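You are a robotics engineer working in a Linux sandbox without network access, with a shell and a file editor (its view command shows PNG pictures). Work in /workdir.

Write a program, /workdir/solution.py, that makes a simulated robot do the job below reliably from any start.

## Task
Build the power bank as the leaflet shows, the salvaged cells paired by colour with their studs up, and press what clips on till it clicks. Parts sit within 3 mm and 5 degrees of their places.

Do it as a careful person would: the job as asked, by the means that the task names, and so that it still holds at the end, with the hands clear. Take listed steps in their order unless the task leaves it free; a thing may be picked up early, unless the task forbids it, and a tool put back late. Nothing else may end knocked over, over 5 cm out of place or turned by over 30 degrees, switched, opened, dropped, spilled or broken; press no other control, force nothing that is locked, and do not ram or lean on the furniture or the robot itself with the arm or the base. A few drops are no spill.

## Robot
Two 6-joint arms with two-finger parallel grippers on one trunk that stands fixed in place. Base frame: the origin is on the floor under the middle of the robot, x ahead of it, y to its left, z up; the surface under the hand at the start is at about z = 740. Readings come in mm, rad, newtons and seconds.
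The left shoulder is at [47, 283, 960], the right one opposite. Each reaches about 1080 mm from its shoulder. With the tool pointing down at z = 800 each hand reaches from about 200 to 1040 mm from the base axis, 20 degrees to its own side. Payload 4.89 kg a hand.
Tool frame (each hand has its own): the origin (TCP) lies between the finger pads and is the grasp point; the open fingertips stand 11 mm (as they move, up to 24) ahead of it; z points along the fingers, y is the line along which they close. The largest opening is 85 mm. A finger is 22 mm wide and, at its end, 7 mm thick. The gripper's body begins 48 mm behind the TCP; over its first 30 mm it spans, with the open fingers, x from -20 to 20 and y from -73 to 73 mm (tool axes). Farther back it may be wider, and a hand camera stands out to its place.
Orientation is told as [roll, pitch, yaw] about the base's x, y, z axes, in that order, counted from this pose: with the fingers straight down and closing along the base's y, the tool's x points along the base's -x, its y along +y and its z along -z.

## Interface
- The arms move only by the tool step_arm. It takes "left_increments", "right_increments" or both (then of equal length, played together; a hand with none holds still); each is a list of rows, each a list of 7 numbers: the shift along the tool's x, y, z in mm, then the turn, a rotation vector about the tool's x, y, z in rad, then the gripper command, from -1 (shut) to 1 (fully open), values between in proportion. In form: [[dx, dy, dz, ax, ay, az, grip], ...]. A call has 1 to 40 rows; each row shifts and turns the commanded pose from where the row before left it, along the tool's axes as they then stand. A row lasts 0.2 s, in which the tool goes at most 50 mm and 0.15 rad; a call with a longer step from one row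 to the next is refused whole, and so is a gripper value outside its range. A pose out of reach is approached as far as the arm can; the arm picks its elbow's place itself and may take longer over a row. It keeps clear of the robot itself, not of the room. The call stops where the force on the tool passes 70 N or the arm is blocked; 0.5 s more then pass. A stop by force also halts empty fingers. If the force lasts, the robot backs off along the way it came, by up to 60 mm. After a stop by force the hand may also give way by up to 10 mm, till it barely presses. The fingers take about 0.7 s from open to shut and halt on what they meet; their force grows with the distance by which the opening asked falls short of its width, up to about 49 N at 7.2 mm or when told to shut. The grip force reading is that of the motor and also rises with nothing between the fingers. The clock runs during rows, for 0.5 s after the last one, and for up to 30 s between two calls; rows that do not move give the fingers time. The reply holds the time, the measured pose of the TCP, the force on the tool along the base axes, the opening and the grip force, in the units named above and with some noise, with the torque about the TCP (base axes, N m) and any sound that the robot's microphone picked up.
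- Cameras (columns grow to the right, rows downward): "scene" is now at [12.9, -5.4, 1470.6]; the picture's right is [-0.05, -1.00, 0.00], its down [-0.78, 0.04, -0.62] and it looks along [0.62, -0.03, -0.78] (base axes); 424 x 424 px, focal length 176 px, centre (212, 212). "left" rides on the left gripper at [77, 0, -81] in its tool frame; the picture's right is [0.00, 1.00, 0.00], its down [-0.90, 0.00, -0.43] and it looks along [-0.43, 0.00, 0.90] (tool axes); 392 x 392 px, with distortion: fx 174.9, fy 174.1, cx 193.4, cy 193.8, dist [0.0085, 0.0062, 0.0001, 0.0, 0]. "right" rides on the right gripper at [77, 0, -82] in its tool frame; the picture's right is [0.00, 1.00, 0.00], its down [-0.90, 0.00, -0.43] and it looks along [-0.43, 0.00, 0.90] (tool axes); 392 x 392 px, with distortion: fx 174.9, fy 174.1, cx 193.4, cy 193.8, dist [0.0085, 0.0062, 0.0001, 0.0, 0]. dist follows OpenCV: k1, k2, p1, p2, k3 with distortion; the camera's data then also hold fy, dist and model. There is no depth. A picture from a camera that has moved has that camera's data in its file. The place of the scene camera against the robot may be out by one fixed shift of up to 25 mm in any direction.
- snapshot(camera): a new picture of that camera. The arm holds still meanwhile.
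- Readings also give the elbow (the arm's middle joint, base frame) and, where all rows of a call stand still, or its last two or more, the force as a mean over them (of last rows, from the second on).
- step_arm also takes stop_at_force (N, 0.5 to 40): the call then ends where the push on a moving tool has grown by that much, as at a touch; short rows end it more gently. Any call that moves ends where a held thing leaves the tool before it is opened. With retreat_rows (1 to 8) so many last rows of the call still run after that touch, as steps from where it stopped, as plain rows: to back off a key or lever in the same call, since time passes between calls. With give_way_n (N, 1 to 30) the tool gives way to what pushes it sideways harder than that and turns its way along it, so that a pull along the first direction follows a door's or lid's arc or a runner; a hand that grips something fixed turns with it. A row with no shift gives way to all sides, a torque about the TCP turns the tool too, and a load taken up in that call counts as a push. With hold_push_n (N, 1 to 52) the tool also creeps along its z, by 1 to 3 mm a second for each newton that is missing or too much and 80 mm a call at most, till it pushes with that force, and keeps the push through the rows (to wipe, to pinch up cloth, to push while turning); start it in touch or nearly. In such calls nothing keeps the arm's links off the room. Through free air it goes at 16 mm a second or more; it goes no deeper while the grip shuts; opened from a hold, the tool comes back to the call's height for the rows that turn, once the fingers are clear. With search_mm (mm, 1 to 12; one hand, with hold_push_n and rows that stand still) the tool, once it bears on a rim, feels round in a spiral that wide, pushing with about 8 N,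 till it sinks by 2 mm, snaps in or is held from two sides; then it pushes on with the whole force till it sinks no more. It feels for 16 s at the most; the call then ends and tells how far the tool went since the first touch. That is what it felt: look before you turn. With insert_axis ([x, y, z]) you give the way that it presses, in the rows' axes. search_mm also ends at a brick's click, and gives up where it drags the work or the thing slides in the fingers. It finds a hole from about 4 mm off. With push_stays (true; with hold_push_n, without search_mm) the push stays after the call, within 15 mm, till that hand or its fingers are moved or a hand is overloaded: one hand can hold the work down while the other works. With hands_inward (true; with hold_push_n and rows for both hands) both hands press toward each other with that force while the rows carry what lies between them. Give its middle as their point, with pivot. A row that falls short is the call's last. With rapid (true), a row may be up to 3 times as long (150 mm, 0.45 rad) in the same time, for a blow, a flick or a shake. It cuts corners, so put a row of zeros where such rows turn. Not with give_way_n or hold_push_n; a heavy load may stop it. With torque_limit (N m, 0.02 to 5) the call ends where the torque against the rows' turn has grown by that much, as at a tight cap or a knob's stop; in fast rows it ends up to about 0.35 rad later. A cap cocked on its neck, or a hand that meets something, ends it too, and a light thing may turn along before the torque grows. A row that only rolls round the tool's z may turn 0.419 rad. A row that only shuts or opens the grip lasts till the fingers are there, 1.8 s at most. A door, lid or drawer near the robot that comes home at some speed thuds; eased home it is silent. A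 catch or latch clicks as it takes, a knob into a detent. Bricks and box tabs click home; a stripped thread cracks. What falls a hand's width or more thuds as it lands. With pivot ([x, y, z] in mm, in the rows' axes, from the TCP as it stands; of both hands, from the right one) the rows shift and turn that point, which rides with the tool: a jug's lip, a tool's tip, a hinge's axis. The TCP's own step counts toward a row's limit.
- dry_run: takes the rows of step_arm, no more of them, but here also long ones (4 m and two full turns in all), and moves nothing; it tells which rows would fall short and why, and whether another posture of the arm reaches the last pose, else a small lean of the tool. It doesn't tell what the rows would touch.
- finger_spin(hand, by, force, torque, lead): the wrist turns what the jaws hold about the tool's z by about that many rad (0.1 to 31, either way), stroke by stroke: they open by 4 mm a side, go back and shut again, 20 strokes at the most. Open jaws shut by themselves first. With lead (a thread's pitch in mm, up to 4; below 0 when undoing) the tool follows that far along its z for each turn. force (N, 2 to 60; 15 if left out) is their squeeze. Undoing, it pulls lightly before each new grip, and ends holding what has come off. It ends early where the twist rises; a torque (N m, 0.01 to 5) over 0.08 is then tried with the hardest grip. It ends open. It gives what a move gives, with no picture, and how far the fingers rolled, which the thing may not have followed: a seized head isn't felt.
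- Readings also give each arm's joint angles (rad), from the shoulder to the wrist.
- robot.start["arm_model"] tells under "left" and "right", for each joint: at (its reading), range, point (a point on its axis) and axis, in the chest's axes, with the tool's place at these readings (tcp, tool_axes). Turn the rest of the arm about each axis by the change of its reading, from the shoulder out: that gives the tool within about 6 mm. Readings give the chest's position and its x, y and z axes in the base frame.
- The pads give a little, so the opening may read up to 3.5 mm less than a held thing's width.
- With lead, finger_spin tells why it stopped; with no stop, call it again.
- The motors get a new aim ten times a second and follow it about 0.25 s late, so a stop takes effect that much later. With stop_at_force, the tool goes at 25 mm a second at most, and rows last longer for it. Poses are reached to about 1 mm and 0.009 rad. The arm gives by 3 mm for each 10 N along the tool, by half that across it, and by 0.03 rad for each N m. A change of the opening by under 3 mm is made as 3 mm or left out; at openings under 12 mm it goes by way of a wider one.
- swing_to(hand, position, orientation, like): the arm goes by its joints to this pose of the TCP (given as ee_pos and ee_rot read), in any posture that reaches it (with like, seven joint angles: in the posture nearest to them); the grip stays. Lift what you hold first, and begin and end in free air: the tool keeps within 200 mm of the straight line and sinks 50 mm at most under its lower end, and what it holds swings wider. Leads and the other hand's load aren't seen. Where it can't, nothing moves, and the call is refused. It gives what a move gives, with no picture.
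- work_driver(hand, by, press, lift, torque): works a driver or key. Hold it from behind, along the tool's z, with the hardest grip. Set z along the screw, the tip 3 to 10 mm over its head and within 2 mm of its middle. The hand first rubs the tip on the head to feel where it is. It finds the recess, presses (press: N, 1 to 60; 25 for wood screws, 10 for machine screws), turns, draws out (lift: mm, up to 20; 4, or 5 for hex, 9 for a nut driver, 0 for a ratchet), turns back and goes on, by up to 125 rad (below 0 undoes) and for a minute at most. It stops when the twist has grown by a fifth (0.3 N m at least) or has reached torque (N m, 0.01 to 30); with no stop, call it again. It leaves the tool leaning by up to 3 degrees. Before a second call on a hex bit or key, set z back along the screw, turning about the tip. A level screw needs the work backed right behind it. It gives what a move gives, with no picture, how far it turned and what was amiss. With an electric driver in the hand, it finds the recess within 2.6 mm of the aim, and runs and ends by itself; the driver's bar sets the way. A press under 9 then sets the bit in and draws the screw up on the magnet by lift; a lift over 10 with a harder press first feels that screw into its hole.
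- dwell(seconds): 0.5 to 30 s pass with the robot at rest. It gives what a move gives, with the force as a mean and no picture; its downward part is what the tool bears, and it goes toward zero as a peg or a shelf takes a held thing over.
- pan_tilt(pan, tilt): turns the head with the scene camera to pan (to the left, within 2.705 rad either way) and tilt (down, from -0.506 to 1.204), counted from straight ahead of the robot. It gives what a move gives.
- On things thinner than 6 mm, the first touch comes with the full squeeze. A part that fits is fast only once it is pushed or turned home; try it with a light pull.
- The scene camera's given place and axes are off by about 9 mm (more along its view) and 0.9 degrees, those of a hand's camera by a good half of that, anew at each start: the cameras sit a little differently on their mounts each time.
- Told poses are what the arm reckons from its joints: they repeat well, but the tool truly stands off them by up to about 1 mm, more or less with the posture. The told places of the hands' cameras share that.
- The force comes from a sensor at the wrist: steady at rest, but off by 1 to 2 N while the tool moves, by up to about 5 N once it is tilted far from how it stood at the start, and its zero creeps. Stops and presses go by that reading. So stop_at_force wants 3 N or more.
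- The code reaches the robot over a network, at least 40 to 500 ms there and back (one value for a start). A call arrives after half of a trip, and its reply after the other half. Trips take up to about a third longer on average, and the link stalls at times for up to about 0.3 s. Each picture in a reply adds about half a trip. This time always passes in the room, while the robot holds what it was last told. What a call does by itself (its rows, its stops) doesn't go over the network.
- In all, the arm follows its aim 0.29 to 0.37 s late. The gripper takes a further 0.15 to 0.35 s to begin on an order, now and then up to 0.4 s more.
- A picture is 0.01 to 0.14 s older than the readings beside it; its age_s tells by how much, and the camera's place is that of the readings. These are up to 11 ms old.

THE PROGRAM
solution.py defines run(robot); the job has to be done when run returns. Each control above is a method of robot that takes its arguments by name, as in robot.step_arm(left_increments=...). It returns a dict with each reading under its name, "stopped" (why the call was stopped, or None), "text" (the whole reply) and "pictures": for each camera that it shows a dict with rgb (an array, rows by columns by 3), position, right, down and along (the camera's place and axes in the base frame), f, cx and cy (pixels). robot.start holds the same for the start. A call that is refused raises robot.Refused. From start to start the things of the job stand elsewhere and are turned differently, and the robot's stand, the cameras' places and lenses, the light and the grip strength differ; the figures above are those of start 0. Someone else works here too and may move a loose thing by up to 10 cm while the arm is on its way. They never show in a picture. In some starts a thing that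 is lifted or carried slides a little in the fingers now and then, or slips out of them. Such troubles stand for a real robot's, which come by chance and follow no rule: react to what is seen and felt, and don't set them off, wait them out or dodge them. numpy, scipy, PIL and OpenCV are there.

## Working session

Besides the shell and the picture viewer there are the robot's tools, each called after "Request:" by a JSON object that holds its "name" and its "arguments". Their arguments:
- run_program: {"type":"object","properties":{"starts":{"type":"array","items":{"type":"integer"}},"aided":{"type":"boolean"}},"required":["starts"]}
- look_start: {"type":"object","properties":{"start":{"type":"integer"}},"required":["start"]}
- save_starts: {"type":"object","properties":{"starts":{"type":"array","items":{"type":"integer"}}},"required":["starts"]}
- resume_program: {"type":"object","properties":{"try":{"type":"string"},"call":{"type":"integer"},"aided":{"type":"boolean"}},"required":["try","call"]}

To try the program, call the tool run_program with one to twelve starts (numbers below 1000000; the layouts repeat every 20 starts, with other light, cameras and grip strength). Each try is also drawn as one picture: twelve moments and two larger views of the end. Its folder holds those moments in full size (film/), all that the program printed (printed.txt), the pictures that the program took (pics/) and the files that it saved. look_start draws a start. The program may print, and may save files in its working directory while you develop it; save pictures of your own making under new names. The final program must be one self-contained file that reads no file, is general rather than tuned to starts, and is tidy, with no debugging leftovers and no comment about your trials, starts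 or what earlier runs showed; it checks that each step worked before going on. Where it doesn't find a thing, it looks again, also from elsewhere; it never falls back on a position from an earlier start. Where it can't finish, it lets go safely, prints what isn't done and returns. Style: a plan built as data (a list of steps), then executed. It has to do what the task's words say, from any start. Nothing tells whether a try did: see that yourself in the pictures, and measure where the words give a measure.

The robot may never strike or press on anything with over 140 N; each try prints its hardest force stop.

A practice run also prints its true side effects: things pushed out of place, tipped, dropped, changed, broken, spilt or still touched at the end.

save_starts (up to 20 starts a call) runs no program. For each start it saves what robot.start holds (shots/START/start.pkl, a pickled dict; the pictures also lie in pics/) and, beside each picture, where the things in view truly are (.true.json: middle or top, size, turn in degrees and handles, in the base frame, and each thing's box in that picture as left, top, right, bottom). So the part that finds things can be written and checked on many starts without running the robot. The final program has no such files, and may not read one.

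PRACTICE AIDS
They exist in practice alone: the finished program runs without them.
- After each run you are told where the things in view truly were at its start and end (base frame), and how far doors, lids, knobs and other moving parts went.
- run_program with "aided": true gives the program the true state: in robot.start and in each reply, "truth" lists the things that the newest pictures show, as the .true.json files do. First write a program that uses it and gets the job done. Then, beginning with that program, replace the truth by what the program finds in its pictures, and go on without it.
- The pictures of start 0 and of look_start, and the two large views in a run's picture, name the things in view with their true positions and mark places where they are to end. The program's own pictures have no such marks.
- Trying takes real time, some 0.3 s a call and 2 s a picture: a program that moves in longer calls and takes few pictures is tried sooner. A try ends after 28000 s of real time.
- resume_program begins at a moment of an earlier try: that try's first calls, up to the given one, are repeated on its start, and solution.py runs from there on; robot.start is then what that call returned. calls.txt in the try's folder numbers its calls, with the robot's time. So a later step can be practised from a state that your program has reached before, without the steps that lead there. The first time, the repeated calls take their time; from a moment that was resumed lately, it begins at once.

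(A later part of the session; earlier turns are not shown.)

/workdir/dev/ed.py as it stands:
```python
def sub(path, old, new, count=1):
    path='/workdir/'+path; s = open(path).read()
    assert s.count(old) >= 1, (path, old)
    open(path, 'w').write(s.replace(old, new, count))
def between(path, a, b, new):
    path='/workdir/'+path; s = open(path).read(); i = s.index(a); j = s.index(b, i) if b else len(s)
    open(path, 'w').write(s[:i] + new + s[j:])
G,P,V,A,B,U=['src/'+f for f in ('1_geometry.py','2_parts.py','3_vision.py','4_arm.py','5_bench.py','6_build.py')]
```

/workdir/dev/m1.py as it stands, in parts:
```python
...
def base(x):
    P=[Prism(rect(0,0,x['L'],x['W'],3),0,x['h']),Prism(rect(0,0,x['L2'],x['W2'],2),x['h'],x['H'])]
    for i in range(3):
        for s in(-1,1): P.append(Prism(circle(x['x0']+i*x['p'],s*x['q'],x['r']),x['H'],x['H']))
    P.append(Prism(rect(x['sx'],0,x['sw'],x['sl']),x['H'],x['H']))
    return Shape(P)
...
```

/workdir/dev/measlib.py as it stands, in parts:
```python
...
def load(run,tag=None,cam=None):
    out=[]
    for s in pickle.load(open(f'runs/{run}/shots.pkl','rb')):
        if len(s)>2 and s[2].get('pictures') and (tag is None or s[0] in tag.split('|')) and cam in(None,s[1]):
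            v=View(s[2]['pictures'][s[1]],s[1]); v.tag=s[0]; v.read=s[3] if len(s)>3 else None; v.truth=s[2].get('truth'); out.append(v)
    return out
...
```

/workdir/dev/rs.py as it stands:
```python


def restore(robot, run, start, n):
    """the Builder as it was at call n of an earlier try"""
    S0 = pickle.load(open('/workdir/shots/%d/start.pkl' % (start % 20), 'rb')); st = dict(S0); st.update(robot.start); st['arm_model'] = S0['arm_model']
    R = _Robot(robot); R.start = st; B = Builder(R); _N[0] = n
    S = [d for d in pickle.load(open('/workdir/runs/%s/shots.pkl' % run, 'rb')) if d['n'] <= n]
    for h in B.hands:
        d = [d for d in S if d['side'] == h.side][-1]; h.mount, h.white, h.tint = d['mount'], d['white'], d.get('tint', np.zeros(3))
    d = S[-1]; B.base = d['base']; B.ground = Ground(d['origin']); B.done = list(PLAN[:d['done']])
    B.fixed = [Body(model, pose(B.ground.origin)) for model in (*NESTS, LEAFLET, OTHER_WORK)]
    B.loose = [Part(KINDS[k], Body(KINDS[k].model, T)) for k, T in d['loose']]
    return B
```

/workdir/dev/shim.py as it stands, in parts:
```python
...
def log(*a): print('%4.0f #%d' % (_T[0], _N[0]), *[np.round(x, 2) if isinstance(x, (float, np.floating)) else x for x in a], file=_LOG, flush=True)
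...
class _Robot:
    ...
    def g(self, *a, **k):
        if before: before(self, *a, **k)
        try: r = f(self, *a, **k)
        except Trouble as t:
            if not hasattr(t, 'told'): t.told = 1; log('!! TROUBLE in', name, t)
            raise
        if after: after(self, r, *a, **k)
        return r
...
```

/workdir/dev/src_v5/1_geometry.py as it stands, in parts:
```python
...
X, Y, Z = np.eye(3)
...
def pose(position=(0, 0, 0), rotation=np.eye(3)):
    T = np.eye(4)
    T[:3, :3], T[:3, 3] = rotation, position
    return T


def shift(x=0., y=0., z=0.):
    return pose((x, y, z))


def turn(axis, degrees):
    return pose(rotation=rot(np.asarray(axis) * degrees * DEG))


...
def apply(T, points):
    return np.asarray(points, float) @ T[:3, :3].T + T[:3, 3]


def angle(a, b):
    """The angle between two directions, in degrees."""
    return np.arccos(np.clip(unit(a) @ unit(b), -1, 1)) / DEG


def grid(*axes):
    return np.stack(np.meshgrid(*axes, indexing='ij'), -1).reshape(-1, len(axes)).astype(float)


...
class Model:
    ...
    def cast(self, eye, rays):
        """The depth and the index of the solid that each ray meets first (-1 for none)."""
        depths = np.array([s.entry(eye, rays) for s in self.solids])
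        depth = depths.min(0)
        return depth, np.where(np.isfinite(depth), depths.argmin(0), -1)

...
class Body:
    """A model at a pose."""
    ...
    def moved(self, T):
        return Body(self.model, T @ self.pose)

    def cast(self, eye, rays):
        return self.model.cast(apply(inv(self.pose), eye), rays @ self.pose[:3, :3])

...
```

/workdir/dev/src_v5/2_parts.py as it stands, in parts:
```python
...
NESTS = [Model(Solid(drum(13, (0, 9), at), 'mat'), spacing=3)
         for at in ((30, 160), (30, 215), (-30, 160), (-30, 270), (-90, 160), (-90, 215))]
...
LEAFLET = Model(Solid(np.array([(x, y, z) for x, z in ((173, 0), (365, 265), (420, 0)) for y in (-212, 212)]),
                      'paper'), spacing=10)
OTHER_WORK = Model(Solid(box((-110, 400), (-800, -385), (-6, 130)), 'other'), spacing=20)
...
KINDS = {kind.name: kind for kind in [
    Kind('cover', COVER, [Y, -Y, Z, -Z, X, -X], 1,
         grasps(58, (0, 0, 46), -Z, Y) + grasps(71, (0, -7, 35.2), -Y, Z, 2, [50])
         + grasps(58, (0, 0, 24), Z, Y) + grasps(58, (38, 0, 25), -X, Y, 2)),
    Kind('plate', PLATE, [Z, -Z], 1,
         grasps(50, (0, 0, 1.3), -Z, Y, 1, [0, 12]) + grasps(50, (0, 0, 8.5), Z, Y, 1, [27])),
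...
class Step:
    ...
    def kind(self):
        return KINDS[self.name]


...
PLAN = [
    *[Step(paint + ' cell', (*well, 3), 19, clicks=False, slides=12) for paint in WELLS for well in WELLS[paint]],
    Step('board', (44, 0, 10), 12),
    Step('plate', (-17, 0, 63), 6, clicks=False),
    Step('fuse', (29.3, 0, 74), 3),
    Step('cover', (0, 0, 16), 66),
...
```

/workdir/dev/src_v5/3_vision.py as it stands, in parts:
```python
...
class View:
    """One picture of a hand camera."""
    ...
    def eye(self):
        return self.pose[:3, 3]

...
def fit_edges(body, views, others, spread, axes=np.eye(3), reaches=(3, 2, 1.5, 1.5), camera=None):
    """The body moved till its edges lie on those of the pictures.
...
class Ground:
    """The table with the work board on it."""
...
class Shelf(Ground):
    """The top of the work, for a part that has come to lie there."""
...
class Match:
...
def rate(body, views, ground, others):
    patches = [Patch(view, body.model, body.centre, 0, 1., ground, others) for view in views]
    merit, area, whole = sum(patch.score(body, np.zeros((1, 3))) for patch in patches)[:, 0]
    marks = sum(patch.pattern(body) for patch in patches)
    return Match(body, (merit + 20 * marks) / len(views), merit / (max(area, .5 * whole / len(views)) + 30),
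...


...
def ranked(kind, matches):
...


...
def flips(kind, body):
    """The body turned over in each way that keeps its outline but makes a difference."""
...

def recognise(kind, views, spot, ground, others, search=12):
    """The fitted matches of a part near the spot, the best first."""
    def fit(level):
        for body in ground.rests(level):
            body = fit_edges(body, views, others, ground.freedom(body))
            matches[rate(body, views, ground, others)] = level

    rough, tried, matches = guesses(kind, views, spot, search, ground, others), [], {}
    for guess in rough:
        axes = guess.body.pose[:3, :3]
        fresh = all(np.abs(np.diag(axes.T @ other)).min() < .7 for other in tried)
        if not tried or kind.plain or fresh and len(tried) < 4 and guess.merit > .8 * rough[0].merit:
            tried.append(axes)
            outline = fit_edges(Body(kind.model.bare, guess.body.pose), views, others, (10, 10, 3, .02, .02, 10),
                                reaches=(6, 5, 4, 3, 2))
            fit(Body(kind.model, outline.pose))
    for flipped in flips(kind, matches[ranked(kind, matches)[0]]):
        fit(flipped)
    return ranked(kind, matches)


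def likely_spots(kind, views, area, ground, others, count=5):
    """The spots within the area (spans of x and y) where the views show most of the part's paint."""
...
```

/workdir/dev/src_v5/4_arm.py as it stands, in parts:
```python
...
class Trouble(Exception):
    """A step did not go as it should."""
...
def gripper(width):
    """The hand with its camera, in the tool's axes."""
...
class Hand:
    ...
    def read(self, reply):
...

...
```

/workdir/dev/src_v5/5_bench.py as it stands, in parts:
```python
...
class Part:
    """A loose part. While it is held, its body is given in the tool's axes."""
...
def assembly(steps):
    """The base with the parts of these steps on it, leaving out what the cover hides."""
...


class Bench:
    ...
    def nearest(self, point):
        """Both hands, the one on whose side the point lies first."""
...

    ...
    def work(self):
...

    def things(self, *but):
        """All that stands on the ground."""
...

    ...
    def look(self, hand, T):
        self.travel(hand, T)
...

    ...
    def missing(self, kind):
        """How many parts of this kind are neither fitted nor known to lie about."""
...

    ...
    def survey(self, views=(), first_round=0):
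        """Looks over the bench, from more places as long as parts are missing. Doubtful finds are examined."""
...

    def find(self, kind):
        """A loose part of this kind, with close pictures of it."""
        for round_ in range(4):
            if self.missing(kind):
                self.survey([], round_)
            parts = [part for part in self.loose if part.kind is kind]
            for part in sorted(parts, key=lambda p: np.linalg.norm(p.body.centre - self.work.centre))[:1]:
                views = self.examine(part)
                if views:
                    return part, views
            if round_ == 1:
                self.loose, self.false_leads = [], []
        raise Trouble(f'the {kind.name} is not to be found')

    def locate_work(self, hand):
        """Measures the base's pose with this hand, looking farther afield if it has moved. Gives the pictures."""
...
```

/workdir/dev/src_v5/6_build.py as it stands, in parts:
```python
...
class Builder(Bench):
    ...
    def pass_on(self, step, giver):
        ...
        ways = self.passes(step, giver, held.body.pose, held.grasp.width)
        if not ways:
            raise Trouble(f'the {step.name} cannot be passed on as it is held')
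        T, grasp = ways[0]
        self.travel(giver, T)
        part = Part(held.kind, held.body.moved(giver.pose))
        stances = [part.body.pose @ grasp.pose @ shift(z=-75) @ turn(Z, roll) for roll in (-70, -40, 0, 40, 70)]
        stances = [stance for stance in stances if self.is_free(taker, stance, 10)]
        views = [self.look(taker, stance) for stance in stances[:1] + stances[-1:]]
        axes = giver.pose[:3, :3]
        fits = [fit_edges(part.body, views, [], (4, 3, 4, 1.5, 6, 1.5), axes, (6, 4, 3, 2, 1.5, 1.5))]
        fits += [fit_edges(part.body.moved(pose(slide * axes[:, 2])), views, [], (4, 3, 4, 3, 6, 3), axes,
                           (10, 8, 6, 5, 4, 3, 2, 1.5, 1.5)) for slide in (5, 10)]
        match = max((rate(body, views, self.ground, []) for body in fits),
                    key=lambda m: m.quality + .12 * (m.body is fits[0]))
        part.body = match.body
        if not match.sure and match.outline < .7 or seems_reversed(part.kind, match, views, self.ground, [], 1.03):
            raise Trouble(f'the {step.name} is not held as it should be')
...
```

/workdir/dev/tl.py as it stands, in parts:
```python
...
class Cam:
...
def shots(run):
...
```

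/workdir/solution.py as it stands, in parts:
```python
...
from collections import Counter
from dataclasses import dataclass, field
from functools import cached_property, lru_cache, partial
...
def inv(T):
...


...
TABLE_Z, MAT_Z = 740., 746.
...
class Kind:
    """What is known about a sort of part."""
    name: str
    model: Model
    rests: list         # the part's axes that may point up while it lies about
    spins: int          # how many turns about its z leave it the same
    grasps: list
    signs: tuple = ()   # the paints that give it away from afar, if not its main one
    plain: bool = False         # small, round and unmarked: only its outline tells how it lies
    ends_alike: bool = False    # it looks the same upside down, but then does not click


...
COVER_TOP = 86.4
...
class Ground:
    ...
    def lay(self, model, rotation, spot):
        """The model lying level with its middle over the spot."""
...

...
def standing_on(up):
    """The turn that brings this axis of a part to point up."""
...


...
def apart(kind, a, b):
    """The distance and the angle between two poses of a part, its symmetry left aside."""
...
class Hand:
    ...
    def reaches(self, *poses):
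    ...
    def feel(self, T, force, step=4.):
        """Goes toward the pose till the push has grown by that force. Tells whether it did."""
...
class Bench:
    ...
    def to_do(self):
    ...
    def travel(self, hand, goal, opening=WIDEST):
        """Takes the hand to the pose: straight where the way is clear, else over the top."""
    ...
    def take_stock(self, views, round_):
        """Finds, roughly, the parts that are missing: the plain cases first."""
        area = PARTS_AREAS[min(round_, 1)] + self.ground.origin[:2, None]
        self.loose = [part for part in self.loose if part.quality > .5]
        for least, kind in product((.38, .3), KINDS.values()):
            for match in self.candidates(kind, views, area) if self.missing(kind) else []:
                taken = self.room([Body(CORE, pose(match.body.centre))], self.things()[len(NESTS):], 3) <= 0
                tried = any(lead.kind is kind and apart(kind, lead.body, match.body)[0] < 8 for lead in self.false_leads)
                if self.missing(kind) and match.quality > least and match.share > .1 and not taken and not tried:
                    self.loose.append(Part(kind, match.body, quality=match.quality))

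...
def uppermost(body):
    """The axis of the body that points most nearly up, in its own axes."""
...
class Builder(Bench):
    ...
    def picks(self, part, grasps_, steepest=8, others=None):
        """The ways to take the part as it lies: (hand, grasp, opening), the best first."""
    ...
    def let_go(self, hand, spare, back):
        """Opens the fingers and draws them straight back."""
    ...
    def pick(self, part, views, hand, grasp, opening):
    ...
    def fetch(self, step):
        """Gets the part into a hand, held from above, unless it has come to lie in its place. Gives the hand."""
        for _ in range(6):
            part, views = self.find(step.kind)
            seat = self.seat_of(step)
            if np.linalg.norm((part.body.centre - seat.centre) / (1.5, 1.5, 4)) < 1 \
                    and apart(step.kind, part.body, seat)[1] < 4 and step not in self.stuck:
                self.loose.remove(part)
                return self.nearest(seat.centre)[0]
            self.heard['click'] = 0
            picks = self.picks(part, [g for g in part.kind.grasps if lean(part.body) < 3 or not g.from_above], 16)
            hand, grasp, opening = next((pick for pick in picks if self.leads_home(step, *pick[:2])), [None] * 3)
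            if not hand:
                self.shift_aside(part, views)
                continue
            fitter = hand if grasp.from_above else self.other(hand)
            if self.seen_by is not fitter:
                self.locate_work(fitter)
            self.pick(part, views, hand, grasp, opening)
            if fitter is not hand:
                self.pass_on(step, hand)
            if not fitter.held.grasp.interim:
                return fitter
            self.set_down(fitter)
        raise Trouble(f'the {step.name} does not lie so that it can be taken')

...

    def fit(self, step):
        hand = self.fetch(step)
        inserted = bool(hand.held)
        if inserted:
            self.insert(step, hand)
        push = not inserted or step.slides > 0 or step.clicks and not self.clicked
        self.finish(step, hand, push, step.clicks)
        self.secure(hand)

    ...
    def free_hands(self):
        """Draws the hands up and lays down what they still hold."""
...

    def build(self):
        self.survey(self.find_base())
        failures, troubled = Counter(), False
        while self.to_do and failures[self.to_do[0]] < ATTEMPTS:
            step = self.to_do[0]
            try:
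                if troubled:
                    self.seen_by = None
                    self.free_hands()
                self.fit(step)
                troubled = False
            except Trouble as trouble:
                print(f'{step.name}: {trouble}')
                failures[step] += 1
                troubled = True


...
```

View /workdir/v/a.png

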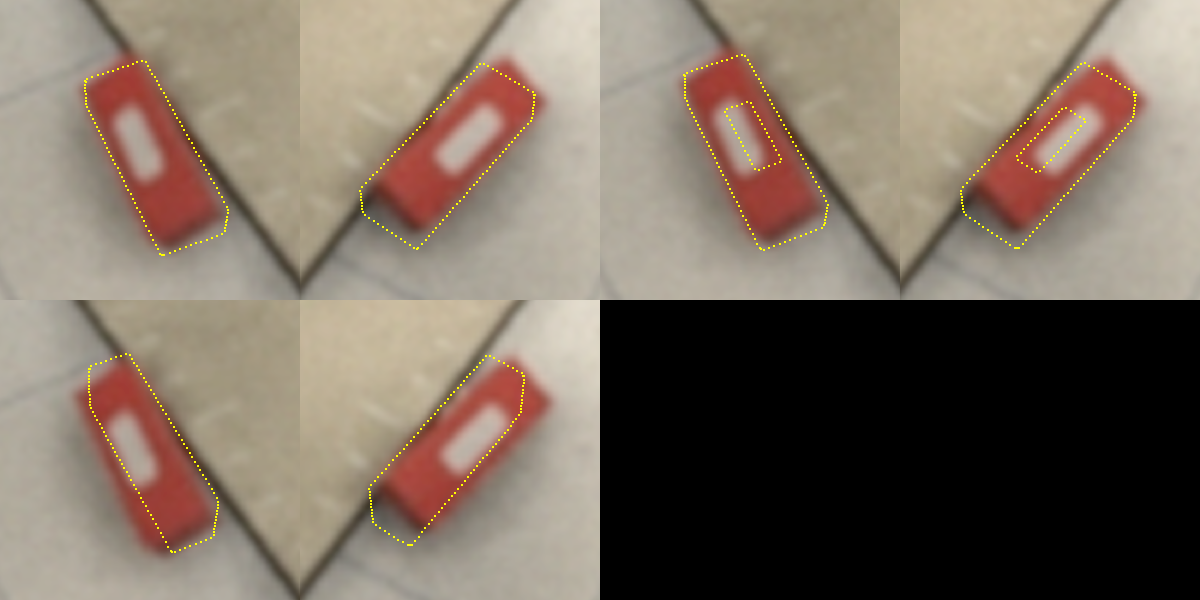

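```bash
cd /workdir && cat > dev/exs.py <<'EOF'
"""all examine calls of some runs as offline cases -> dev/exs.pkl"""
import re
exec(open('/workdir/dev/tl.py').read())
cases=[]
for run in sorted(sum((glob.glob(a) for a in sys.argv[1:]),[])):
    S=pickle.load(open(run+'/shots.pkl','rb'))
    for l in open(run+'/log.txt'):
        m=re.match(r' *\d+ #(\d+) examine (.+?) ([1-4]) \[(.*?)\] \[(.*?)\] (.*)',l)
        if not m: continue
        n,name,k=int(m[1]),m[2],int(m[3]); c=np.array(m[4].split(),float)
        ts=eval(m[6]); 
        if not ts: continue
        t=min(ts,key=lambda t:np.linalg.norm(t[0]-c))
        cases.append(dict(run=run[-11:],n=n,name=name,views=[d for d in S if d['n']<=n][-k:],centre=t[0],yaw=t[1],tilt=t[2],found=c))
pickle.dump(cases,open('/workdir/dev/exs.pkl','wb')); print(len(cases))
EOF
python3 dev/exs.py 'runs/028*' 'runs/021*' 'runs/027*' 'runs/024*' 'runs/023*'
cat > dev/ext.py <<'EOF'
exec(open('/workdir/dev/tl.py').read())
if os.environ.get('PATCH'): exec(open(os.environ['PATCH']).read())
def mk(d):
    c=Cam(); c.mount,c.white=d['mount'],d['white']; c.tint=d.get('tint',np.zeros(3)); v=View(d['pic'],c); v.rgb=d['pic']['rgb']; v.d=d
    v.hands=[Body(gripper(round(w)),T) for T,w in d['hands']]; return v
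def setup(c):
    V=[mk(d) for d in c['views']]; d=V[0].d; g=Ground(d['origin']); k=KINDS[c['name']]
    L=[Body(KINDS[n].model,T) for n,T in d['loose']]; me=min((b for b in L if b.model is k.model),key=lambda b:np.linalg.norm(b.centre-c['centre']))
    others=[Body(m,pose(g.origin)) for m in (*NESTS,LEAFLET,OTHER_WORK)]+[Body(assembly(tuple(PLAN[:d['done']])),d['base'])]+[b for b in L if b is not me]
    if c['centre'][2]>800: g=Shelf(g.origin,me.bottom)
    return k,V,me.centre,g,others
if __name__=='__main__' and sys.argv[0].endswith('ext.py'):
  C=pickle.load(open('/workdir/dev/exs.pkl','rb')); part=int(sys.argv[1]); tt=0
  for c in C[part::2]:
    tl=min(c['tilt']%90,90-c['tilt']%90)
    if len(sys.argv)>2 and tl<3: continue
    a=setup(c); t0=time.time(); M=recognise(*a); tt+=time.time()-t0; m=M[0]
    tilt=angle(m.body.pose[:3,2],Z); e=m.body.centre-c['centre']
    if tl>=3 or abs(tilt-c['tilt'])>5 or m.quality<.72 or np.linalg.norm(e)>2.5: print(c['run'],c['n'],c['name'],'tilt',c['tilt'],round(tilt),np.round(e,1),'%.2f %.2f'%(m.share,m.outline),flush=True)
  print('time',tt)
EOF
(python3 dev/ext.py 0 > v/e0.txt & python3 dev/ext.py 1 > v/e1.txt; wait); sort v/e0.txt v/e1.txt
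```

```text
419
/021_start7 134 pink cell tilt 0 0 [-0.8  0.8  0. ] 0.72 0.66
/021_start7 211 board tilt 95 96 [-0.2  0.9  0.6] 0.79 0.78
/021_start7 81 green cell tilt 0 0 [-0.6  0.7  0.2] 0.68 0.73
/021_start9 257 fuse tilt 14 14 [ 1.5 -0.2  0.7] 0.61 0.93
/021_start9 39 green cell tilt 0 0 [ 1.5 -0.3 -0.1] 0.64 0.69
/021_start9 67 green cell tilt 0 0 [ 1.7 -0.2 -0.3] 0.64 0.70
/021_start9 90 pink cell tilt 0 0 [ 1.2 -0.3 -0.2] 0.71 0.69
/023_start0 134 lens tilt 0 0 [-0.2  0.2  0.1] 0.47 0.84
021_start11 248 board tilt 95 95 [ 1.4 -0.4  0.7] 0.73 0.72
021_start11 308 plate tilt 0 0 [1.  0.4 0.3] 0.69 0.68
021_start11 485 lens tilt 0 0 [0.5 0.2 0.1] 0.47 0.83
021_start11 512 handle tilt 90 90 [ 0.8 -0.2 -0.2] 0.75 0.67
021_start11 82 green cell tilt 0 0 [0.4 0.4 0.1] 0.66 0.72
021_start12 226 plate tilt 0 0 [0.2 2.2 0.5] 0.76 0.50
021_start12 398 handle tilt 90 90 [-0.1  0.7 -0.5] 0.84 0.64
021_start12 93 pink cell tilt 0 0 [-0.3  1.1  0.2] 0.72 0.69
021_start13 109 pink cell tilt 0 0 [-0.3  1.2 -0. ] 0.69 0.73
021_start13 57 green cell tilt 0 0 [-0.4  1.1 -0.1] 0.55 0.72
021_start13 86 green cell tilt 0 0 [-0.1  1.1 -0.2] 0.55 0.74
021_start14 135 pink cell tilt 0 0 [-0.  -0.5  0. ] 0.71 0.69
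021_start14 182 blue cell tilt 0 0 [-0.4 -0.4  0.4] 0.69 0.72
021_start14 258 plate tilt 0 0 [ 0.2 -0.4  0.4] 0.83 0.64
021_start14 39 green cell tilt 0 0 [-0.3 -0.3  0. ] 0.62 0.71
021_start14 398 lens tilt 0 0 [-0.6 -0.4 -0.1] 0.56 0.79
021_start15 111 pink cell tilt 0 0 [0.8 0.1 0.1] 0.72 0.69
021_start15 231 plate tilt 0 0 [1.4 0.3 0.9] 0.62 0.76
021_start16 118 pink cell tilt 0 0 [-0.   1.8 -0. ] 0.73 0.68
021_start16 146 blue cell tilt 0 0 [ 0.1  1.6 -0. ] 0.68 0.73
021_start16 287 board tilt 0 0 [ 0.4  1.4 -0.9] 0.44 0.77
021_start16 39 green cell tilt 0 0 [ 0.1  1.6 -0.2] 0.63 0.62
021_start16 69 green cell tilt 0 0 [ 0.2  1.6 -0.1] 0.63 0.70
021_start17 236 plate tilt 0 0 [1.6 0.2 0.6] 0.79 0.55
021_start17 406 lens tilt 0 0 [1.3 0.2 0.4] 0.27 0.81
021_start17 62 green cell tilt 0 0 [ 1.4  0.4 -0. ] 0.59 0.78
021_start17 88 pink cell tilt 0 0 [ 1.4  0.3 -0.2] 0.62 0.72
021_start19 197 board tilt 95 95 [1.1 0.4 0.7] 0.76 0.81
021_start19 69 green cell tilt 0 0 [-1.1 -0.2  0.2] 0.63 0.76
024_start12 235 plate tilt 0 0 [0.3 1.9 0.4] 0.77 0.51
024_start12 275 plate tilt 178 180 [ 1.3 -0.4  0.6] 0.85 0.56
027_start12 502 button tilt 92 0 [-0.4  0.7 -1.5] 0.58 0.69
027_start12 602 button tilt 180 0 [-0.4  0.6  0.2] 0.80 1.00
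027_start12 668 button tilt 180 1 [ 0.1  0.3 -0.7] 0.78 0.70
027_start12 780 button tilt 0 90 [-48.5 -12.    2. ] -0.92 0.10
028_start40 448 lens tilt 0 0 [ 0.6 -0.7 -0.1] 0.28 0.80
028_start40 88 pink cell tilt 0 0 [-0.2  0.3 -0.2] 0.65 0.73
028_start41 248 fuse tilt 25 26 [0.4 0.8 0.4] 0.62 0.86
028_start41 39 green cell tilt 0 0 [0.3 0.7 0.4] 0.69 0.72
028_start41 430 lens tilt 23 22 [-0.2  0.3  0.8] 0.54 0.83
028_start41 89 pink cell tilt 0 0 [ 0.2  0.8 -0.1] 0.69 0.69
028_start42 119 pink cell tilt 0 0 [0.3 1.6 0.2] 0.74 0.71
028_start42 248 plate tilt 0 0 [0.8 1.9 0.8] 0.77 0.57
028_start42 275 fuse tilt 17 16 [1.  1.1 0.9] 0.55 0.84
028_start42 69 green cell tilt 0 0 [0.7 1.8 0.1] 0.61 0.70
028_start42 95 pink cell tilt 0 0 [ 0.6  2.  -0. ] 0.66 0.69
028_start43 201 board tilt 89 90 [-0.1 -2.7  0.4] 0.83 0.77
028_start43 239 plate tilt 7 7 [-0.1 -1.9 -0.3] 0.50 0.83
028_start43 295 plate tilt 11 0 [ 0.3 -4.2 -4.8] 0.65 0.66
028_start43 313 plate tilt 0 0 [-0.5 -2.2  0.5] 0.81 0.65
028_start43 400 cover tilt 90 90 [-2.5 -1.5  0.1] 0.95 0.98
028_start44 95 pink cell tilt 0 0 [-1.4  0.7 -0.1] 0.74 0.68
028_start45 396 lens tilt 0 0 [-1.  -0.7  0.2] 0.39 0.84
028_start45 64 green cell tilt 0 0 [-1.1 -0.6 -0.1] 0.65 0.73
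028_start48 67 green cell tilt 0 0 [ 0.5 -1.3  0. ] 0.69 0.71
028_start48 90 pink cell tilt 0 0 [ 0.6 -1.1 -0.4] 0.70 0.63
028_start50 284 fuse tilt 32 180 [ 0.2  1.  -2.6] 0.43 0.62
028_start50 37 green cell tilt 0 0 [-1.   0.2  0.1] 0.61 0.68
028_start50 69 green cell tilt 0 0 [-0.8  0.1 -0.2] 0.60 0.75
028_start53 104 pink cell tilt 0 0 [-1.3  1.2 -0.2] 0.67 0.70
028_start53 127 pink cell tilt 0 0 [-1.5  1.2 -0.1] 0.76 0.70
028_start53 80 green cell tilt 0 0 [-0.9  1.  -0.3] 0.63 0.72
028_start56 379 lens tilt 35 36 [ 0.4 -0.3  0.8] 0.38 0.93
028_start56 39 green cell tilt 0 0 [ 0.2 -0.6 -0.1] 0.62 0.76
028_start56 66 green cell tilt 0 0 [ 0.2 -0.4 -0.2] 0.65 0.69
028_start59 116 pink cell tilt 0 0 [ 0.9 -0.7 -0.1] 0.73 0.69
028_start59 200 board tilt 95 95 [1.5 0.1 1. ] 0.81 0.79
028_start59 39 green cell tilt 0 0 [ 1.1 -0.5  0. ] 0.67 0.63
028_start59 70 green cell tilt 0 0 [ 1.  -0.2 -0.2] 0.67 0.67
028_start59 93 pink cell tilt 0 0 [ 0.8 -0.5  0.2] 0.71 0.72
time 120.46017622947693
time 125.35939264297485
```

```bash
cd /workdir && cat > /tmp/c.py <<'EOF'
exec(open('/workdir/dev/ext.py').read())
def leaning(kind,body,views,ground,others):
    out=[]
    for b in [body]+flips(kind,body):
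      for axis in np.delete(b.pose[:3,:3].T,np.abs(b.pose[2,:3]).argmax(),0):
        for deg in (20,-20):
            t=b.moved(pose(b.centre)@turn(axis,deg)@pose(-b.centre)); t=t.moved(shift(z=(b.bottom-t.bottom)*.7))
            f=fit_edges(t,views,others,(10,10,5,15,15,10),reaches=(6,5,4,3,2,1.5,1.5))
            out.append(rate(f,views,ground,others))
    return out
C=pickle.load(open('/workdir/dev/exs.pkl','rb'))
for c in C[int(sys.argv[1])::2]:
    if not c['run'].startswith(('028','027','024')) : continue
    a=setup(c); m=recognise(*a)[0]
    if m.outline>.7: continue
    t0=time.time(); L=leaning(a[0],m.body,a[1],a[3],a[4]); b=max(L,key=lambda m:m.merit*m.outline)
    print(c['run'],c['n'],c['name'],'tilt',c['tilt'],'| %.0f %.2f %.2f %.2f'%(m.merit,m.share,m.outline,m.crisp),'| tilt %.0f'%angle(b.body.pose[:3,2],Z),np.round(b.body.centre-c['centre'],1),'%.0f %.2f %.2f %.2f'%(b.merit,b.share,b.outline,b.crisp),'%.1fs'%(time.time()-t0),flush=True)
EOF
(python3 /tmp/c.py 0 > v/e0.txt & python3 /tmp/c.py 1 > v/e1.txt; wait); sort v/e0.txt v/e1.txt;  ./lg 028_start43 290 330 | grep -v "   rec \|lower" | head -20
```

```text
024_start12 235 plate tilt 0 | 2890 0.77 0.51 0.26 | tilt 171 [0.4 1.9 0.2] 2739 0.76 0.59 0.39 1.5s
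024_start12 275 plate tilt 178 | 3113 0.85 0.56 0.32 | tilt 168 [ 0.9  0.4 -1.5] 3060 0.82 0.58 0.29 3.1s
027_start12 502 button tilt 92 | 116 0.58 0.69 0.41 | tilt 28 [-0.4  0.8  0.1] 137 0.73 0.93 0.56 0.4s
027_start12 780 button tilt 0 | -164 -0.92 0.10 0.07 | tilt 114 [-47.5 -11.    1.7] -156 -0.91 0.09 0.06 0.2s
027_start12 846 handle tilt 90 | 1321 0.82 0.69 0.35 | tilt 105 [0.  1.1 0.1] 1312 0.85 0.83 0.64 0.6s
028_start41 187 board tilt 89 | 2586 0.90 0.67 0.41 | tilt 88 [0.  0.4 0.7] 2616 0.91 0.74 0.45 1.8s
028_start41 89 pink cell tilt 0 | 637 0.69 0.69 0.45 | tilt 179 [ 0.5  0.5 -3. ] 371 0.43 0.85 0.52 0.5s
028_start42 248 plate tilt 0 | 2828 0.77 0.57 0.42 | tilt 173 [ 1.3  0.2 -0.9] 2594 0.72 0.80 0.57 1.8s
028_start42 69 green cell tilt 0 | 607 0.61 0.70 0.54 | tilt 179 [ 0.6  2.1 -3.3] 296 0.33 0.87 0.61 0.4s
028_start42 95 pink cell tilt 0 | 626 0.66 0.69 0.55 | tilt 180 [ 0.6  2.  -4.2] 375 0.42 0.85 0.64 0.5s
028_start43 122 pink cell tilt 0 | 751 0.79 0.70 0.47 | tilt 175 [ 0.8 -0.8 -3.5] 447 0.51 0.67 0.35 0.5s
028_start43 295 plate tilt 11 | 2077 0.65 0.66 0.37 | tilt 11 [-0.  -1.9  0. ] 2496 0.79 0.87 0.70 1.5s
028_start43 313 plate tilt 0 | 2998 0.81 0.65 0.45 | tilt 174 [-0.3 -3.8 -1.3] 2733 0.75 0.85 0.55 1.4s
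028_start43 521 handle tilt 90 | 1339 0.84 0.68 0.38 | tilt 104 [-1.  -2.2  0.3] 1323 0.85 0.79 0.64 0.8s
028_start44 95 pink cell tilt 0 | 713 0.74 0.68 0.46 | tilt 177 [-1.5  1.  -3.3] 412 0.46 0.84 0.45 0.5s
028_start48 90 pink cell tilt 0 | 656 0.70 0.63 0.49 | tilt 179 [ 0.7 -1.4 -4.1] 378 0.42 0.78 0.48 0.5s
028_start50 284 fuse tilt 32 | 213 0.43 0.62 0.30 | tilt 41 [-0.5  0.   0.6] 254 0.47 0.76 0.43 0.3s
028_start50 37 green cell tilt 0 | 593 0.61 0.68 0.50 | tilt 177 [-1.1  0.7 -2.7] 302 0.34 0.83 0.52 0.5s
028_start53 104 pink cell tilt 0 | 644 0.67 0.70 0.52 | tilt 177 [-1.2  1.3 -3.2] 366 0.41 0.82 0.41 0.5s
028_start53 127 pink cell tilt 0 | 733 0.76 0.70 0.40 | tilt 170 [-3.1  1.2 -3.8] 267 0.28 0.58 0.31 0.5s
028_start56 66 green cell tilt 0 | 635 0.65 0.69 0.54 | tilt 178 [ 0.2 -0.7 -3.3] 322 0.36 0.83 0.61 0.5s
028_start59 116 pink cell tilt 0 | 699 0.73 0.69 0.47 | tilt 177 [ 0.9 -0.7 -2.9] 414 0.46 0.76 0.45 0.5s
028_start59 39 green cell tilt 0 | 668 0.67 0.63 0.42 | tilt 175 [ 1.2  0.1 -2.4] 355 0.39 0.80 0.50 0.5s
028_start59 70 green cell tilt 0 | 660 0.67 0.67 0.44 | tilt 178 [ 0.9 -0.3 -3.1] 338 0.37 0.84 0.50 0.6s
 559 #290 stock 7 cov(759,-316|88) han(644,-295|89) dis(515,-292|63) fus(522,84|61) but(547,-62|87) len(572,-163|66) pla(694,104|58)
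 573 #295 examine plate 2 [697.3 100.8 751.2] [ -0.    0.  -97.5] [([697.0, 105.0, 756.0], -98.0, 11)]
 573 #295 shift_aside
 573 #295 pick l [709.6  99.2 761. ][ 0.   0.  -7.5] 85.0
 590 #303 grip l 77.2 off [ 0.4  0.  -0.1][0. 0. 0.]
 590 #304    held plate truth-exp in tool [ 0.4  0.6 -5.3] tilt 10 yaw -98.0 [ -0.    0.1 -97.7]
 592 #305 set_down
 610 #313 examine plate 2 [737.5 226.8 751.5] [ -0.    0.  -97.7] [([738.0, 229.0, 751.0], -98.0, 0)]
 619 #317 work l [649.2 -52.7 746. ][  0.    0.  -89.7] [([650.0, -51.0, 757.0], -90.0, 0)]
 619 #317 pick l [737.5 226.8 768.2][ 0.  -0.  82.3] 64
 632 #323 grip l 49.6 off [0.5 0.  0.1][0. 0. 0.]
 632 #324    held plate truth-exp in tool [-2.  1.  1.] tilt 0 yaw -98.0 [ -0.3  -0.  -98.2]
 635 #325 insert l
 635 #325 line_up
 638 #327    held plate truth-exp in tool [-1.4  0.9  1.1] tilt 0 yaw -89.0 [  0.   -0.  -89.4]
```

```bash
cd /workdir && cat dev/slips.py; python3 dev/slips.py 'runs/01[789]*' | cut -c1-200;  python3 dev/slips.py 'runs/02[1-7]*' | cut -c1-200
```

```text
import re,sys,glob,pickle,numpy as np
key={'board':'power board','cover':'cover','plate':'plate','fuse':'fuse','display':'display','button':'button','lens':'lens','handle':'handle'}
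for f in sorted(sum([glob.glob(p+'/log.txt') for p in sys.argv[1:]],[])):
    L=open(f).read().split('\n'); S=None
    for i,l in enumerate(L):
        m=re.search(r'#(\d+) !! TROUBLE in play the (.*) slipped',l)
        if m:
            S=S or pickle.load(open(f.replace('log.txt','shots.pkl'),'rb')); n=int(m[1]); k=key.get(m[2],m[2].replace(' cell',' round cell'))
            ctx=[x.split()[2] for x in L[:i] if len(x.split())>2 and x.split()[2] in('grip','pass_on','line_up','lower','set_down','pick')][-1]
            after=next(([(t['centre'],t['tilt']) for t in s['truth'] if k in t['name']] for s in S if s['n']>n and any(k in t['name'] for t in s['truth'])),None)
            prev=[s for s in S if s['n']<n][-1]; snd=[x.split('heard:')[1][:8] for x in L[i-1:i+2] if 'heard' in x]
            print(f[5:-8],n,m[2],ctx,snd,after)
017_start1 282 plate line_up [] [([724.0, 11.0, 750.0], 178)]
018_start0 72 green cell grip [] [([576.0, 245.0, 778.0], 0), ([662.0, 44.0, 781.0], 0)]
018_start0 352 display line_up [' thud | '] [([726.0, -68.0, 750.0], 0)]
018_start1 386 cover lower [' thud | '] [([684.0, 277.0, 775.0], 90)]
018_start3 388 button grip [] [([549.0, -59.0, 751.0], 0)]
018_start8 71 green cell grip [] [([537.0, 205.0, 778.0], 0), ([612.0, 44.0, 781.0], 0)]
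018_start8 144 pink cell grip [] [([582.0, 352.0, 772.0], 0), ([612.0, 17.0, 781.0], 0)]
018_start8 159 pink cell grip [] [([583.0, 354.0, 772.0], 0), ([612.0, 17.0, 781.0], 0)]
021_start17 441 handle pass_on [] [([684.0, -133.0, 752.0], 90)]
021_start18 123 pink cell grip [] [([629.0, 331.0, 778.0], 0), ([662.0, 17.0, 781.0], 0)]
021_start18 139 pink cell line_up [] [([628.0, 107.0, 755.0], 90), ([662.0, 17.0, 781.0], 0)]
021_start18 523 handle grip [] [([623.0, -256.0, 752.0], 90)]
021_start19 312 cover pass_on [] [([658.0, -219.0, 775.0], 90)]
021_start7 47 green cell grip [] [([593.0, 332.0, 778.0], 0), ([654.0, 211.0, 778.0], 0)]
021_start7 235 board grip [] [([558.0, -119.0, 755.0], 89)]
027_start12 775 button set_down [] [([595.0, 2.0, 751.0], 0)]
```

```bash
cd /workdir && cat > /tmp/e.py <<'EOF'
exec(open('dev/ed.py').read())
sub(V, """def recognise(kind, views, spot""", '''def propped_up(kind, level, views, ground, others):
    """The matches of a part that lies much like the level one, but with one side propped up on something."""
    found = []
    for body in [level.body] + flips(kind, level.body):
        sides = np.delete(body.pose[:3, :3].T, np.abs(body.pose[2, :3]).argmax(), 0)
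        for axis, degrees in product(sides, (20, -20)):
            tilted = body.moved(pose(body.centre) @ turn(axis, degrees) @ pose(-body.centre))
            tilted = tilted.moved(shift(z=.7 * (body.bottom - tilted.bottom)))
            tilted = fit_edges(tilted, views, others, (10, 10, 5, 15, 15, 10), reaches=(6, 5, 4, 3, 2, 1.5, 1.5))
            found.append(rate(tilted, views, ground, others))
    return [match for match in found if match.merit > 1.1 * level.merit and match.outline > level.outline + .1]


def recognise(kind, views, spot''')
sub(V, """        fit(flipped)
    return ranked(kind, matches)
""", """        fit(flipped)
    best = ranked(kind, matches)[0]
    doubtful = best.share > .15 and best.outline < .7 and not kind.plain
    return ranked(kind, [*matches, *(propped_up(kind, best, views, ground, others) if doubtful else [])])
""")
sub(B, """    def find(self, kind):
""", '''    def search_work(self, kind):
        """Looks for a missing part on top of the work."""
        views, found = self.locate_work(self.nearest(self.work.centre)[0]), []
        for x in (-42, 0, 42):
            above = apply(self.base, grid([x], [-13, 0, 13], [200]))
            for level in {round(eye[2] - self.work.cast(eye, -Z[None])[0][0]) for eye in above}:
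                found += recognise(kind, views, above[1], Shelf(self.ground.origin, level), self.things(), 25)[:1]
        best = max(found, key=lambda match: match.merit)
        if best.sure:
            self.loose.append(Part(kind, best.body))

    def find(self, kind):
''')
sub(B, """                self.survey([], round_)
            parts =""", """                self.survey([], round_)
            if self.missing(kind):
                self.search_work(kind)
            parts =""")
sub(U, """        views = [self.look(taker, stance) for stance in stances[:1] + stances[-1:]]
""", """        if not stances:
            raise Trouble(f'the {step.name} cannot be seen as it is held')
        views = [self.look(taker, stance) for stance in stances[:1] + stances[-1:]]
""")
EOF
python3 /tmp/e.py; (python3 dev/ext.py 0 > v/e0.txt & python3 dev/ext.py 1 > v/e1.txt; wait); sort v/e0.txt v/e1.txt | awk '{for(i=1;i<=NF;i++) if($i=="tilt"){d=$(i+1)-$(i+2); if(d>3||d<-3)print}} /^time/{print}'
```

```text
027_start12 502 button tilt 92 0 [-0.4  0.7 -1.5] 0.58 0.69
027_start12 602 button tilt 180 0 [-0.4  0.6  0.2] 0.80 1.00
027_start12 668 button tilt 180 1 [ 0.1  0.3 -0.7] 0.78 0.70
027_start12 780 button tilt 0 90 [-48.5 -12.    2. ] -0.92 0.10
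028_start50 284 fuse tilt 32 41 [-0.5  0.   0.6] 0.47 0.76
time 142.57497572898865
time 149.44717812538147
```

```bash
cd /workdir; cat > dev/x6.py <<'EOF'


def put_on_work(B, name, at):
    kind = KINDS[name]; part, views = B.find(kind)
    hand, grasp, opening = B.picks(part, kind.grasps, 16)[0]
    B.locate_work(hand); B.pick(part, views, hand, grasp, opening)
    shelf = Shelf(B.ground.origin, MAT_Z + COVER_TOP + 2); held = hand.held
    for yaw in (0, 180, 90, -90):
        R = pose(rotation=B.base[:3, :3]) @ turn(Z, yaw) @ standing_on(uppermost(part.body))
        T = shelf.lay(kind.model, R, apply(B.base, (*at, 0))).pose @ inv(held.body.pose)
        if hand.reaches(T, shift(z=30) @ T): break
    B.travel(hand, shift(z=25) @ T); hand.feel(shift(z=-3) @ T, 4, step=3); B.let_go(hand, 8, 50)

def run(robot):
    B = restore(robot, '021_start12', 12, 342)
    try:
        put_on_work(B, 'button', (50, 15))
        B.fit(B.to_do[0])
        B.fit(B.to_do[0])
        put_on_work(B, 'handle', (8, 14))
        B.survey = lambda *a, f=B.survey: f(*a) if a[0] != 'skip' else None
        B.find_base = lambda: 'skip'
        B.build(); B.free_hands()
    except Exception as e: log('EXC', repr(e), [f.lineno for f in traceback.extract_tb(e.__traceback__)])
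    pickle.dump(_SH, open('shots.pkl', 'wb'))
EOF
cat src/*.py dev/shim.py dev/rs.py dev/x6.py > solution.py; python3 -m py_compile solution.py
```

```text
(no output)
```

Request:
{"name": "resume_program", "arguments": {"try": "021_start12", "call": 342, "aided": true}}

```text
start 12: the program ran to its end; ended at 976 s after 147 calls; force stops 0; side effects: none; picture: runs/029_start12/film.png
truly, at the start (base frame, mm): green round cell middle [583.0, 336.0, 778.0], turned -117.0 degrees; green round cell middle [641.0, 224.0, 778.0], turned 21.0 degrees; pink round cell middle [601.0, 387.0, 778.0], turned -10.0 degrees; pink round cell middle [559.0, 260.0, 778.0], turned -90.0 degrees; blue round cell middle [683.0, 344.0, 778.0], turned 150.0 degrees; blue round cell middle [598.0, 225.0, 778.0], turned 79.0 degrees; white contact plate middle [750.0, 248.0, 751.0], turned -25.0 degrees; blue power board middle [598.0, -194.0, 755.0], turned -78.0 degrees; red fuse link middle [514.0, 169.0, 750.0], turned -11.0 degrees; orange power bank cover middle [753.0, -209.0, 775.0], turned -87.0 degrees; charge display middle [746.0, 29.0, 750.0], turned -130.0 degrees; green power button middle [764.0, 147.0, 751.0], turned -175.0 degrees; white torch lens middle [528.0, -156.0, 753.0], turned -90.0 degrees; black carrying handle middle [581.0, -110.0, 752.0], turned -5.0 degrees; black barrel plug middle [458.0, -404.0, 745.0], turned -90.0 degrees; black barrel plug middle [458.0, -456.0, 745.0], turned -90.0 degrees
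truly, at the end (base frame, mm): orange power bank cover middle [652.0, 101.0, 798.0], turned -89.0 degrees; charge display middle [639.0, 134.0, 837.0], turned -89.0 degrees; green power button middle [639.0, 94.0, 837.0], turned 102.0 degrees; black carrying handle middle [581.0, -110.0, 752.0], turned -5.0 degrees; power bank base middle [652.0, 101.0, 757.0], turned -89.0 degrees; beige work board middle [759.0, 100.0, 747.0], turned -90.0 degrees; leaflet middle [918.0, 100.0, 879.0], turned -90.0 degrees; black lead middle [352.0, -430.0, 742.0]
```

```bash
cd /workdir && W=220 ./lg 029 | grep -v "lower" | head -90
```

```text
 684 #346    rec button 0.66/0.99 [(136, 0), (148, 180), (147, 90)]
 684 #346 examine button 2 [763.9 148.1 751.4] [ 0.  -0.  -1.2] [([764.0, 147.0, 751.0], -175.0, 0)]
 691 #350 work l [650.8 101.  746. ][  0.    0.  -89.4] [([651.0, 100.0, 757.0], -89.0, 0)]
 691 #350 pick l [763.9 148.1 774. ][ 0.  -0.  -1.2] 28
 706 #357 grip l 13.7 off [ 0.4  0.  -0.5][ 0. -0.  0.]
 706 #358    held button truth-exp in tool [-0.2 -0.2  0.6] tilt 1 yaw -174.0 [ 0.  -0.  -0.9]
 719 #363 ==== STEP button 11
 719 #363 survey
 734 #372 stock 2 han(580,-108|100) len(527,-154|100)
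 763 #390 stock 2 han(580,-108|100) len(527,-154|100)
 777 #395 work l [650.9 100.9 746. ][  0.    0.  -89.5] [([651.0, 100.0, 757.0], -89.0, 0)]
 777 #395    rec button -0.81/0.84 [(-64, 0), (-65, 180), (-21, 79)]
 777 #395    rec button -0.92/0.68 [(-166, 0), (-167, 179), (-166, 175)]
 777 #395    rec button -0.84/0.90 [(-78, 0), (-83, 178), (-90, 152)]
 777 #395    rec button -0.76/0.83 [(-48, 0), (-46, 180), (-54, 94)]
 777 #395    rec button 0.27/0.86 [(56, 0), (67, 93), (66, 88)]
 777 #395    rec button 0.28/0.87 [(59, 0), (63, 92), (65, 87)]
 792 #399    rec button 0.38/0.93 [(79, 0), (79, 90), (83, 90)]
 800 #403    rec button 0.41/0.90 [(81, 0), (86, 89), (83, 91)]
 800 #403 examine button 4 [666.3  52.  840. ] [ 1.3 -4.3 -0.3] [([666.0, 51.0, 840.0], 97.0, 0)]
 800 #403 shift_aside
 800 #403 pick l [664.8  51.6 860.3][  3.3  -3.1 -30.4] 27.92
 814 #407 grip l 13.9 off [1.6 0.  0.1][-0.  -3.5 -0. ]
 814 #408    held button truth-exp in tool [-0.5  0.5  0.1] tilt 0 yaw 97.0 [-0.7 -7.4 -0.3]
 816 #409 set_down
 834 #417    rec button 0.70/1.00 [(144, 0), (157, 180), (158, 90)]
 834 #417 examine button 2 [698.3 -37.7 751.3] [ 0.  -0.  -4.5] [([698.0, -39.0, 751.0], 97.0, 0)]
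 848 #422 work r [651.  100.1 746. ][  0.    0.  -89.4] [([651.0, 100.0, 757.0], -89.0, 0)]
 848 #422 pick r [698.3 -37.7 773.9][-0.  -0.  25.5] 28
 863 #429 grip r 13.7 off [0.3 0.  0. ][-0.  -0.5 -0. ]
 863 #430    held button truth-exp in tool [ 0.3 -0.6  0.5] tilt 1 yaw 97.0 [ 0.1  0.1 -4.4]
 866 #431 insert r
 866 #431 line_up
 868 #433    held button truth-exp in tool [ 0.5 -0.3  0.6] tilt 1 yaw 102.0 [ 0.2 -0.3  0.4]
 882 #440 clicks {'click': 1}
 882 #440 finish
 882 #440 sits
 889 #444 work r [651.4 100.5 746. ][  0.    0.  -89.4] [([651.0, 100.0, 757.0], -89.0, 0)]
 889 #444 ==== STEP lens 12
 897 #448    rec lens 0.63/0.82 [(228, 0), (227, 90), (223, 90)]
 897 #448    rec handle 0.81/0.76 [(1234, 0), (-7, 180)]
 897 #448 examine lens 2 [ 528.  -155.3  753. ] [ 0.  -0.   3.1] [([528.0, -156.0, 753.0], -90.0, 0)]
 897 #448 pick r [ 528.  -155.3  772.9][ 0.  -0.   3.1] 34
 907 #452 grip r 19.9 off [0.3 0.  0.4][ 0. -0.  0.]
 907 #453    held lens truth-exp in tool [ 0.1 -0.5 -0.1] tilt 0 yaw -90.0 [-0.1 -0.   2.8]
 909 #454 insert r
 909 #454 line_up
 912 #456    held lens truth-exp in tool [-0.3 -0.3  0.5] tilt 0 yaw -63.0 [-0.4  0.2 30.6]
 934 #467 clicks {'click': 1}
 934 #467 finish
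 934 #467 sits
 941 #471 work r [652.3 101.3 746. ][  0.    0.  -89.1] [([652.0, 101.0, 757.0], -89.0, 0)]
 950 #475    rec handle 0.84/0.66 [(1344, 0), (-302, 180)]
 950 #475 examine handle 2 [ 580.8 -109.2  751.6] [90.  -0.  -4.5] [([581.0, -110.0, 752.0], -5.0, 90)]
 958 #479 work r [652.3 101.2 746. ][  0.    0.  -89.1] [([652.0, 101.0, 757.0], -89.0, 0)]
 958 #479 pick r [ 622.7 -112.4  771.9][ 0.  -0.  -4.5] 36
 973 #487 grip r 22.1 off [0.4 0.  0.1][ 0.  -0.3  0. ]
 973 #488    held handle truth-exp in tool [-0.4 -0.4 -0.7] tilt 90 yaw -5.0 [89.7 -0.4 -4.8]
 975 #489    arm r [] [621.8, -113.1, 802.1] F [1.0, -0.3, 0.2] w 18.0 stopped in row 5 (right hand): the held thing left the tool; the commanded pose is now the measured one
 975 #489 !! TROUBLE in play the handle slipped out of the fingers
 975 #489 EXC Trouble('the handle slipped out of the fingers') [1862, 1848, 1777, 1487, 1777, 959, 1777, 951]
```

```bash
cd /workdir; cat mk; ./mk; awk 'length>120{print FILENAME": "FNR": "length}' src/*.py; python3 -m pyflakes solution.py 2>&1 | head; python3 - <<'EOF'
import ast,re,collections
s=open('/workdir/solution.py').read(); t=ast.parse(s)
names=set()
for n in ast.walk(t):
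    if isinstance(n,(ast.FunctionDef,ast.ClassDef)): names.add(n.name)
    elif isinstance(n,ast.alias): names.add(n.asname or n.name)
    elif isinstance(n,ast.Name) and isinstance(n.ctx,ast.Store): names.add(n.id)
    elif isinstance(n,ast.Attribute) and isinstance(n.ctx,ast.Store): names.add(n.attr)
    elif isinstance(n,ast.arg): names.add(n.arg)
c=collections.Counter(re.findall(r'\w+',s))
print([n for n in names if c[n]<2])
for f in ast.walk(t):
    if isinstance(f,ast.FunctionDef):
        st={n.id for n in ast.walk(f) if isinstance(n,ast.Name) and isinstance(n.ctx,ast.Store)}|{a.arg for a in f.args.args}
        ld={n.id for n in ast.walk(f) if isinstance(n,ast.Name) and isinstance(n.ctx,ast.Load)}
        u=st-ld-{'_','self'}
        if u: print(f.name,u)
EOF
```

```text
#!/bin/bash
# ./mk = final program, ./mk dev = with logging shim
cd /workdir; cat src/*.py > solution.py; [ "$1" = dev ] && cat dev/shim.py >> solution.py; python3 -m py_compile solution.py && wc -l solution.py
1751 solution.py
src/5_bench.py: 222: 121
python3.13: No module named pyflakes
['run', 'field']
freedom {'body'}
```

```bash
cd /workdir && cat > /tmp/e.py <<'EOF'
exec(open('dev/ed.py').read())
sub(G, "from dataclasses import dataclass, field", "from dataclasses import dataclass")
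sub(B, """                tried = any(lead.kind is kind and apart(kind, lead.body, match.body)[0] < 8 for lead in self.false_leads)
""", """                tried = any(apart(kind, lead.body, match.body)[0] < 8 for lead in self.false_leads if lead.kind is kind)
""")
sub(P, """    name: str
    model: Model
    rests: list         # the part's axes that may point up while it lies about
    spins: int          # how many turns about its z leave it the same
    grasps: list
    signs: tuple = ()   # the paints that give it away from afar, if not its main one
""", """    name: str
    model: Model
    rests: list                 # the part's axes that may point up while it lies about
    spins: int                  # how many turns about its z leave it the same
    grasps: list
    signs: tuple = ()           # the paints that give it away from afar, if not its main one
""")
sub(U, """        if not fitter.held.grasp.interim""", """        if not fitter.held.grasp.interim""")
sub(U, """    def fit(self, step):
""", """    def fit(self, step):
        \"\"\"Carries out one step of the plan.\"\"\"
""")
sub(U, """    def build(self):
""", """    def build(self):
        \"\"\"Takes the steps in their order. One that goes wrong is begun anew, from what is then to be seen.\"\"\"
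""")
EOF
python3 /tmp/e.py; awk 'length>120{print FILENAME": "FNR": "length}' src/*.py; ./mk; ./fk | cut -c1-150 | grep -c "FAIL\|FATAL"; grep -n "shim\|pickle\|open(\|truth\|log(" solution.py; tail -45 solution.py
```

```text
1753 solution.py
0
392:    logs = np.log(np.maximum(colours / white, 0) + .08) - np.log(1.08)

    def free_hands(self):
        """Draws the hands up and lays down what they still hold."""
        for hand in self.hands:
            if hand.held and not hand.holds:
                fallen, seat = hand.bodies()[1], self.seat_of(self.to_do[0])
                lying = self.ground.lay(fallen.model, levelled(fallen), fallen.centre)
                if fallen.model is seat.model and np.linalg.norm((fallen.centre - seat.centre)[:2]) < 40:
                    lying = seat
                self.loose.append(Part(hand.held.kind, lying, doubt=30))
                hand.held = None
            if hand.pose[2, 3] < 900:
                hand.move(shift(z=50) @ hand.pose, step=15)
        for hand in self.hands:
            if hand.held:
                self.park(self.other(hand))
                self.set_down(hand)

    def build(self):
        """Takes the steps in their order. One that goes wrong is begun anew, from what is then to be seen."""
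        self.survey(self.find_base())
        failures, troubled = Counter(), False
        while self.to_do and failures[self.to_do[0]] < ATTEMPTS:
            step = self.to_do[0]
            try:
                if troubled:
                    self.seen_by = None
                    self.free_hands()
                self.fit(step)
                troubled = False
            except Trouble as trouble:
                print(f'{step.name}: {trouble}')
                failures[step] += 1
                troubled = True


def run(robot):
    builder = Builder(robot)
    for stage in (builder.build, builder.free_hands, *[partial(builder.park, hand) for hand in builder.hands]):
        try:
            stage()
        except (Trouble, robot.Refused) as trouble:
            print(trouble)
    left = [step.name for step in builder.to_do]
    print('Not done: ' + ', '.join(left) if left else 'The power bank is built.')
```

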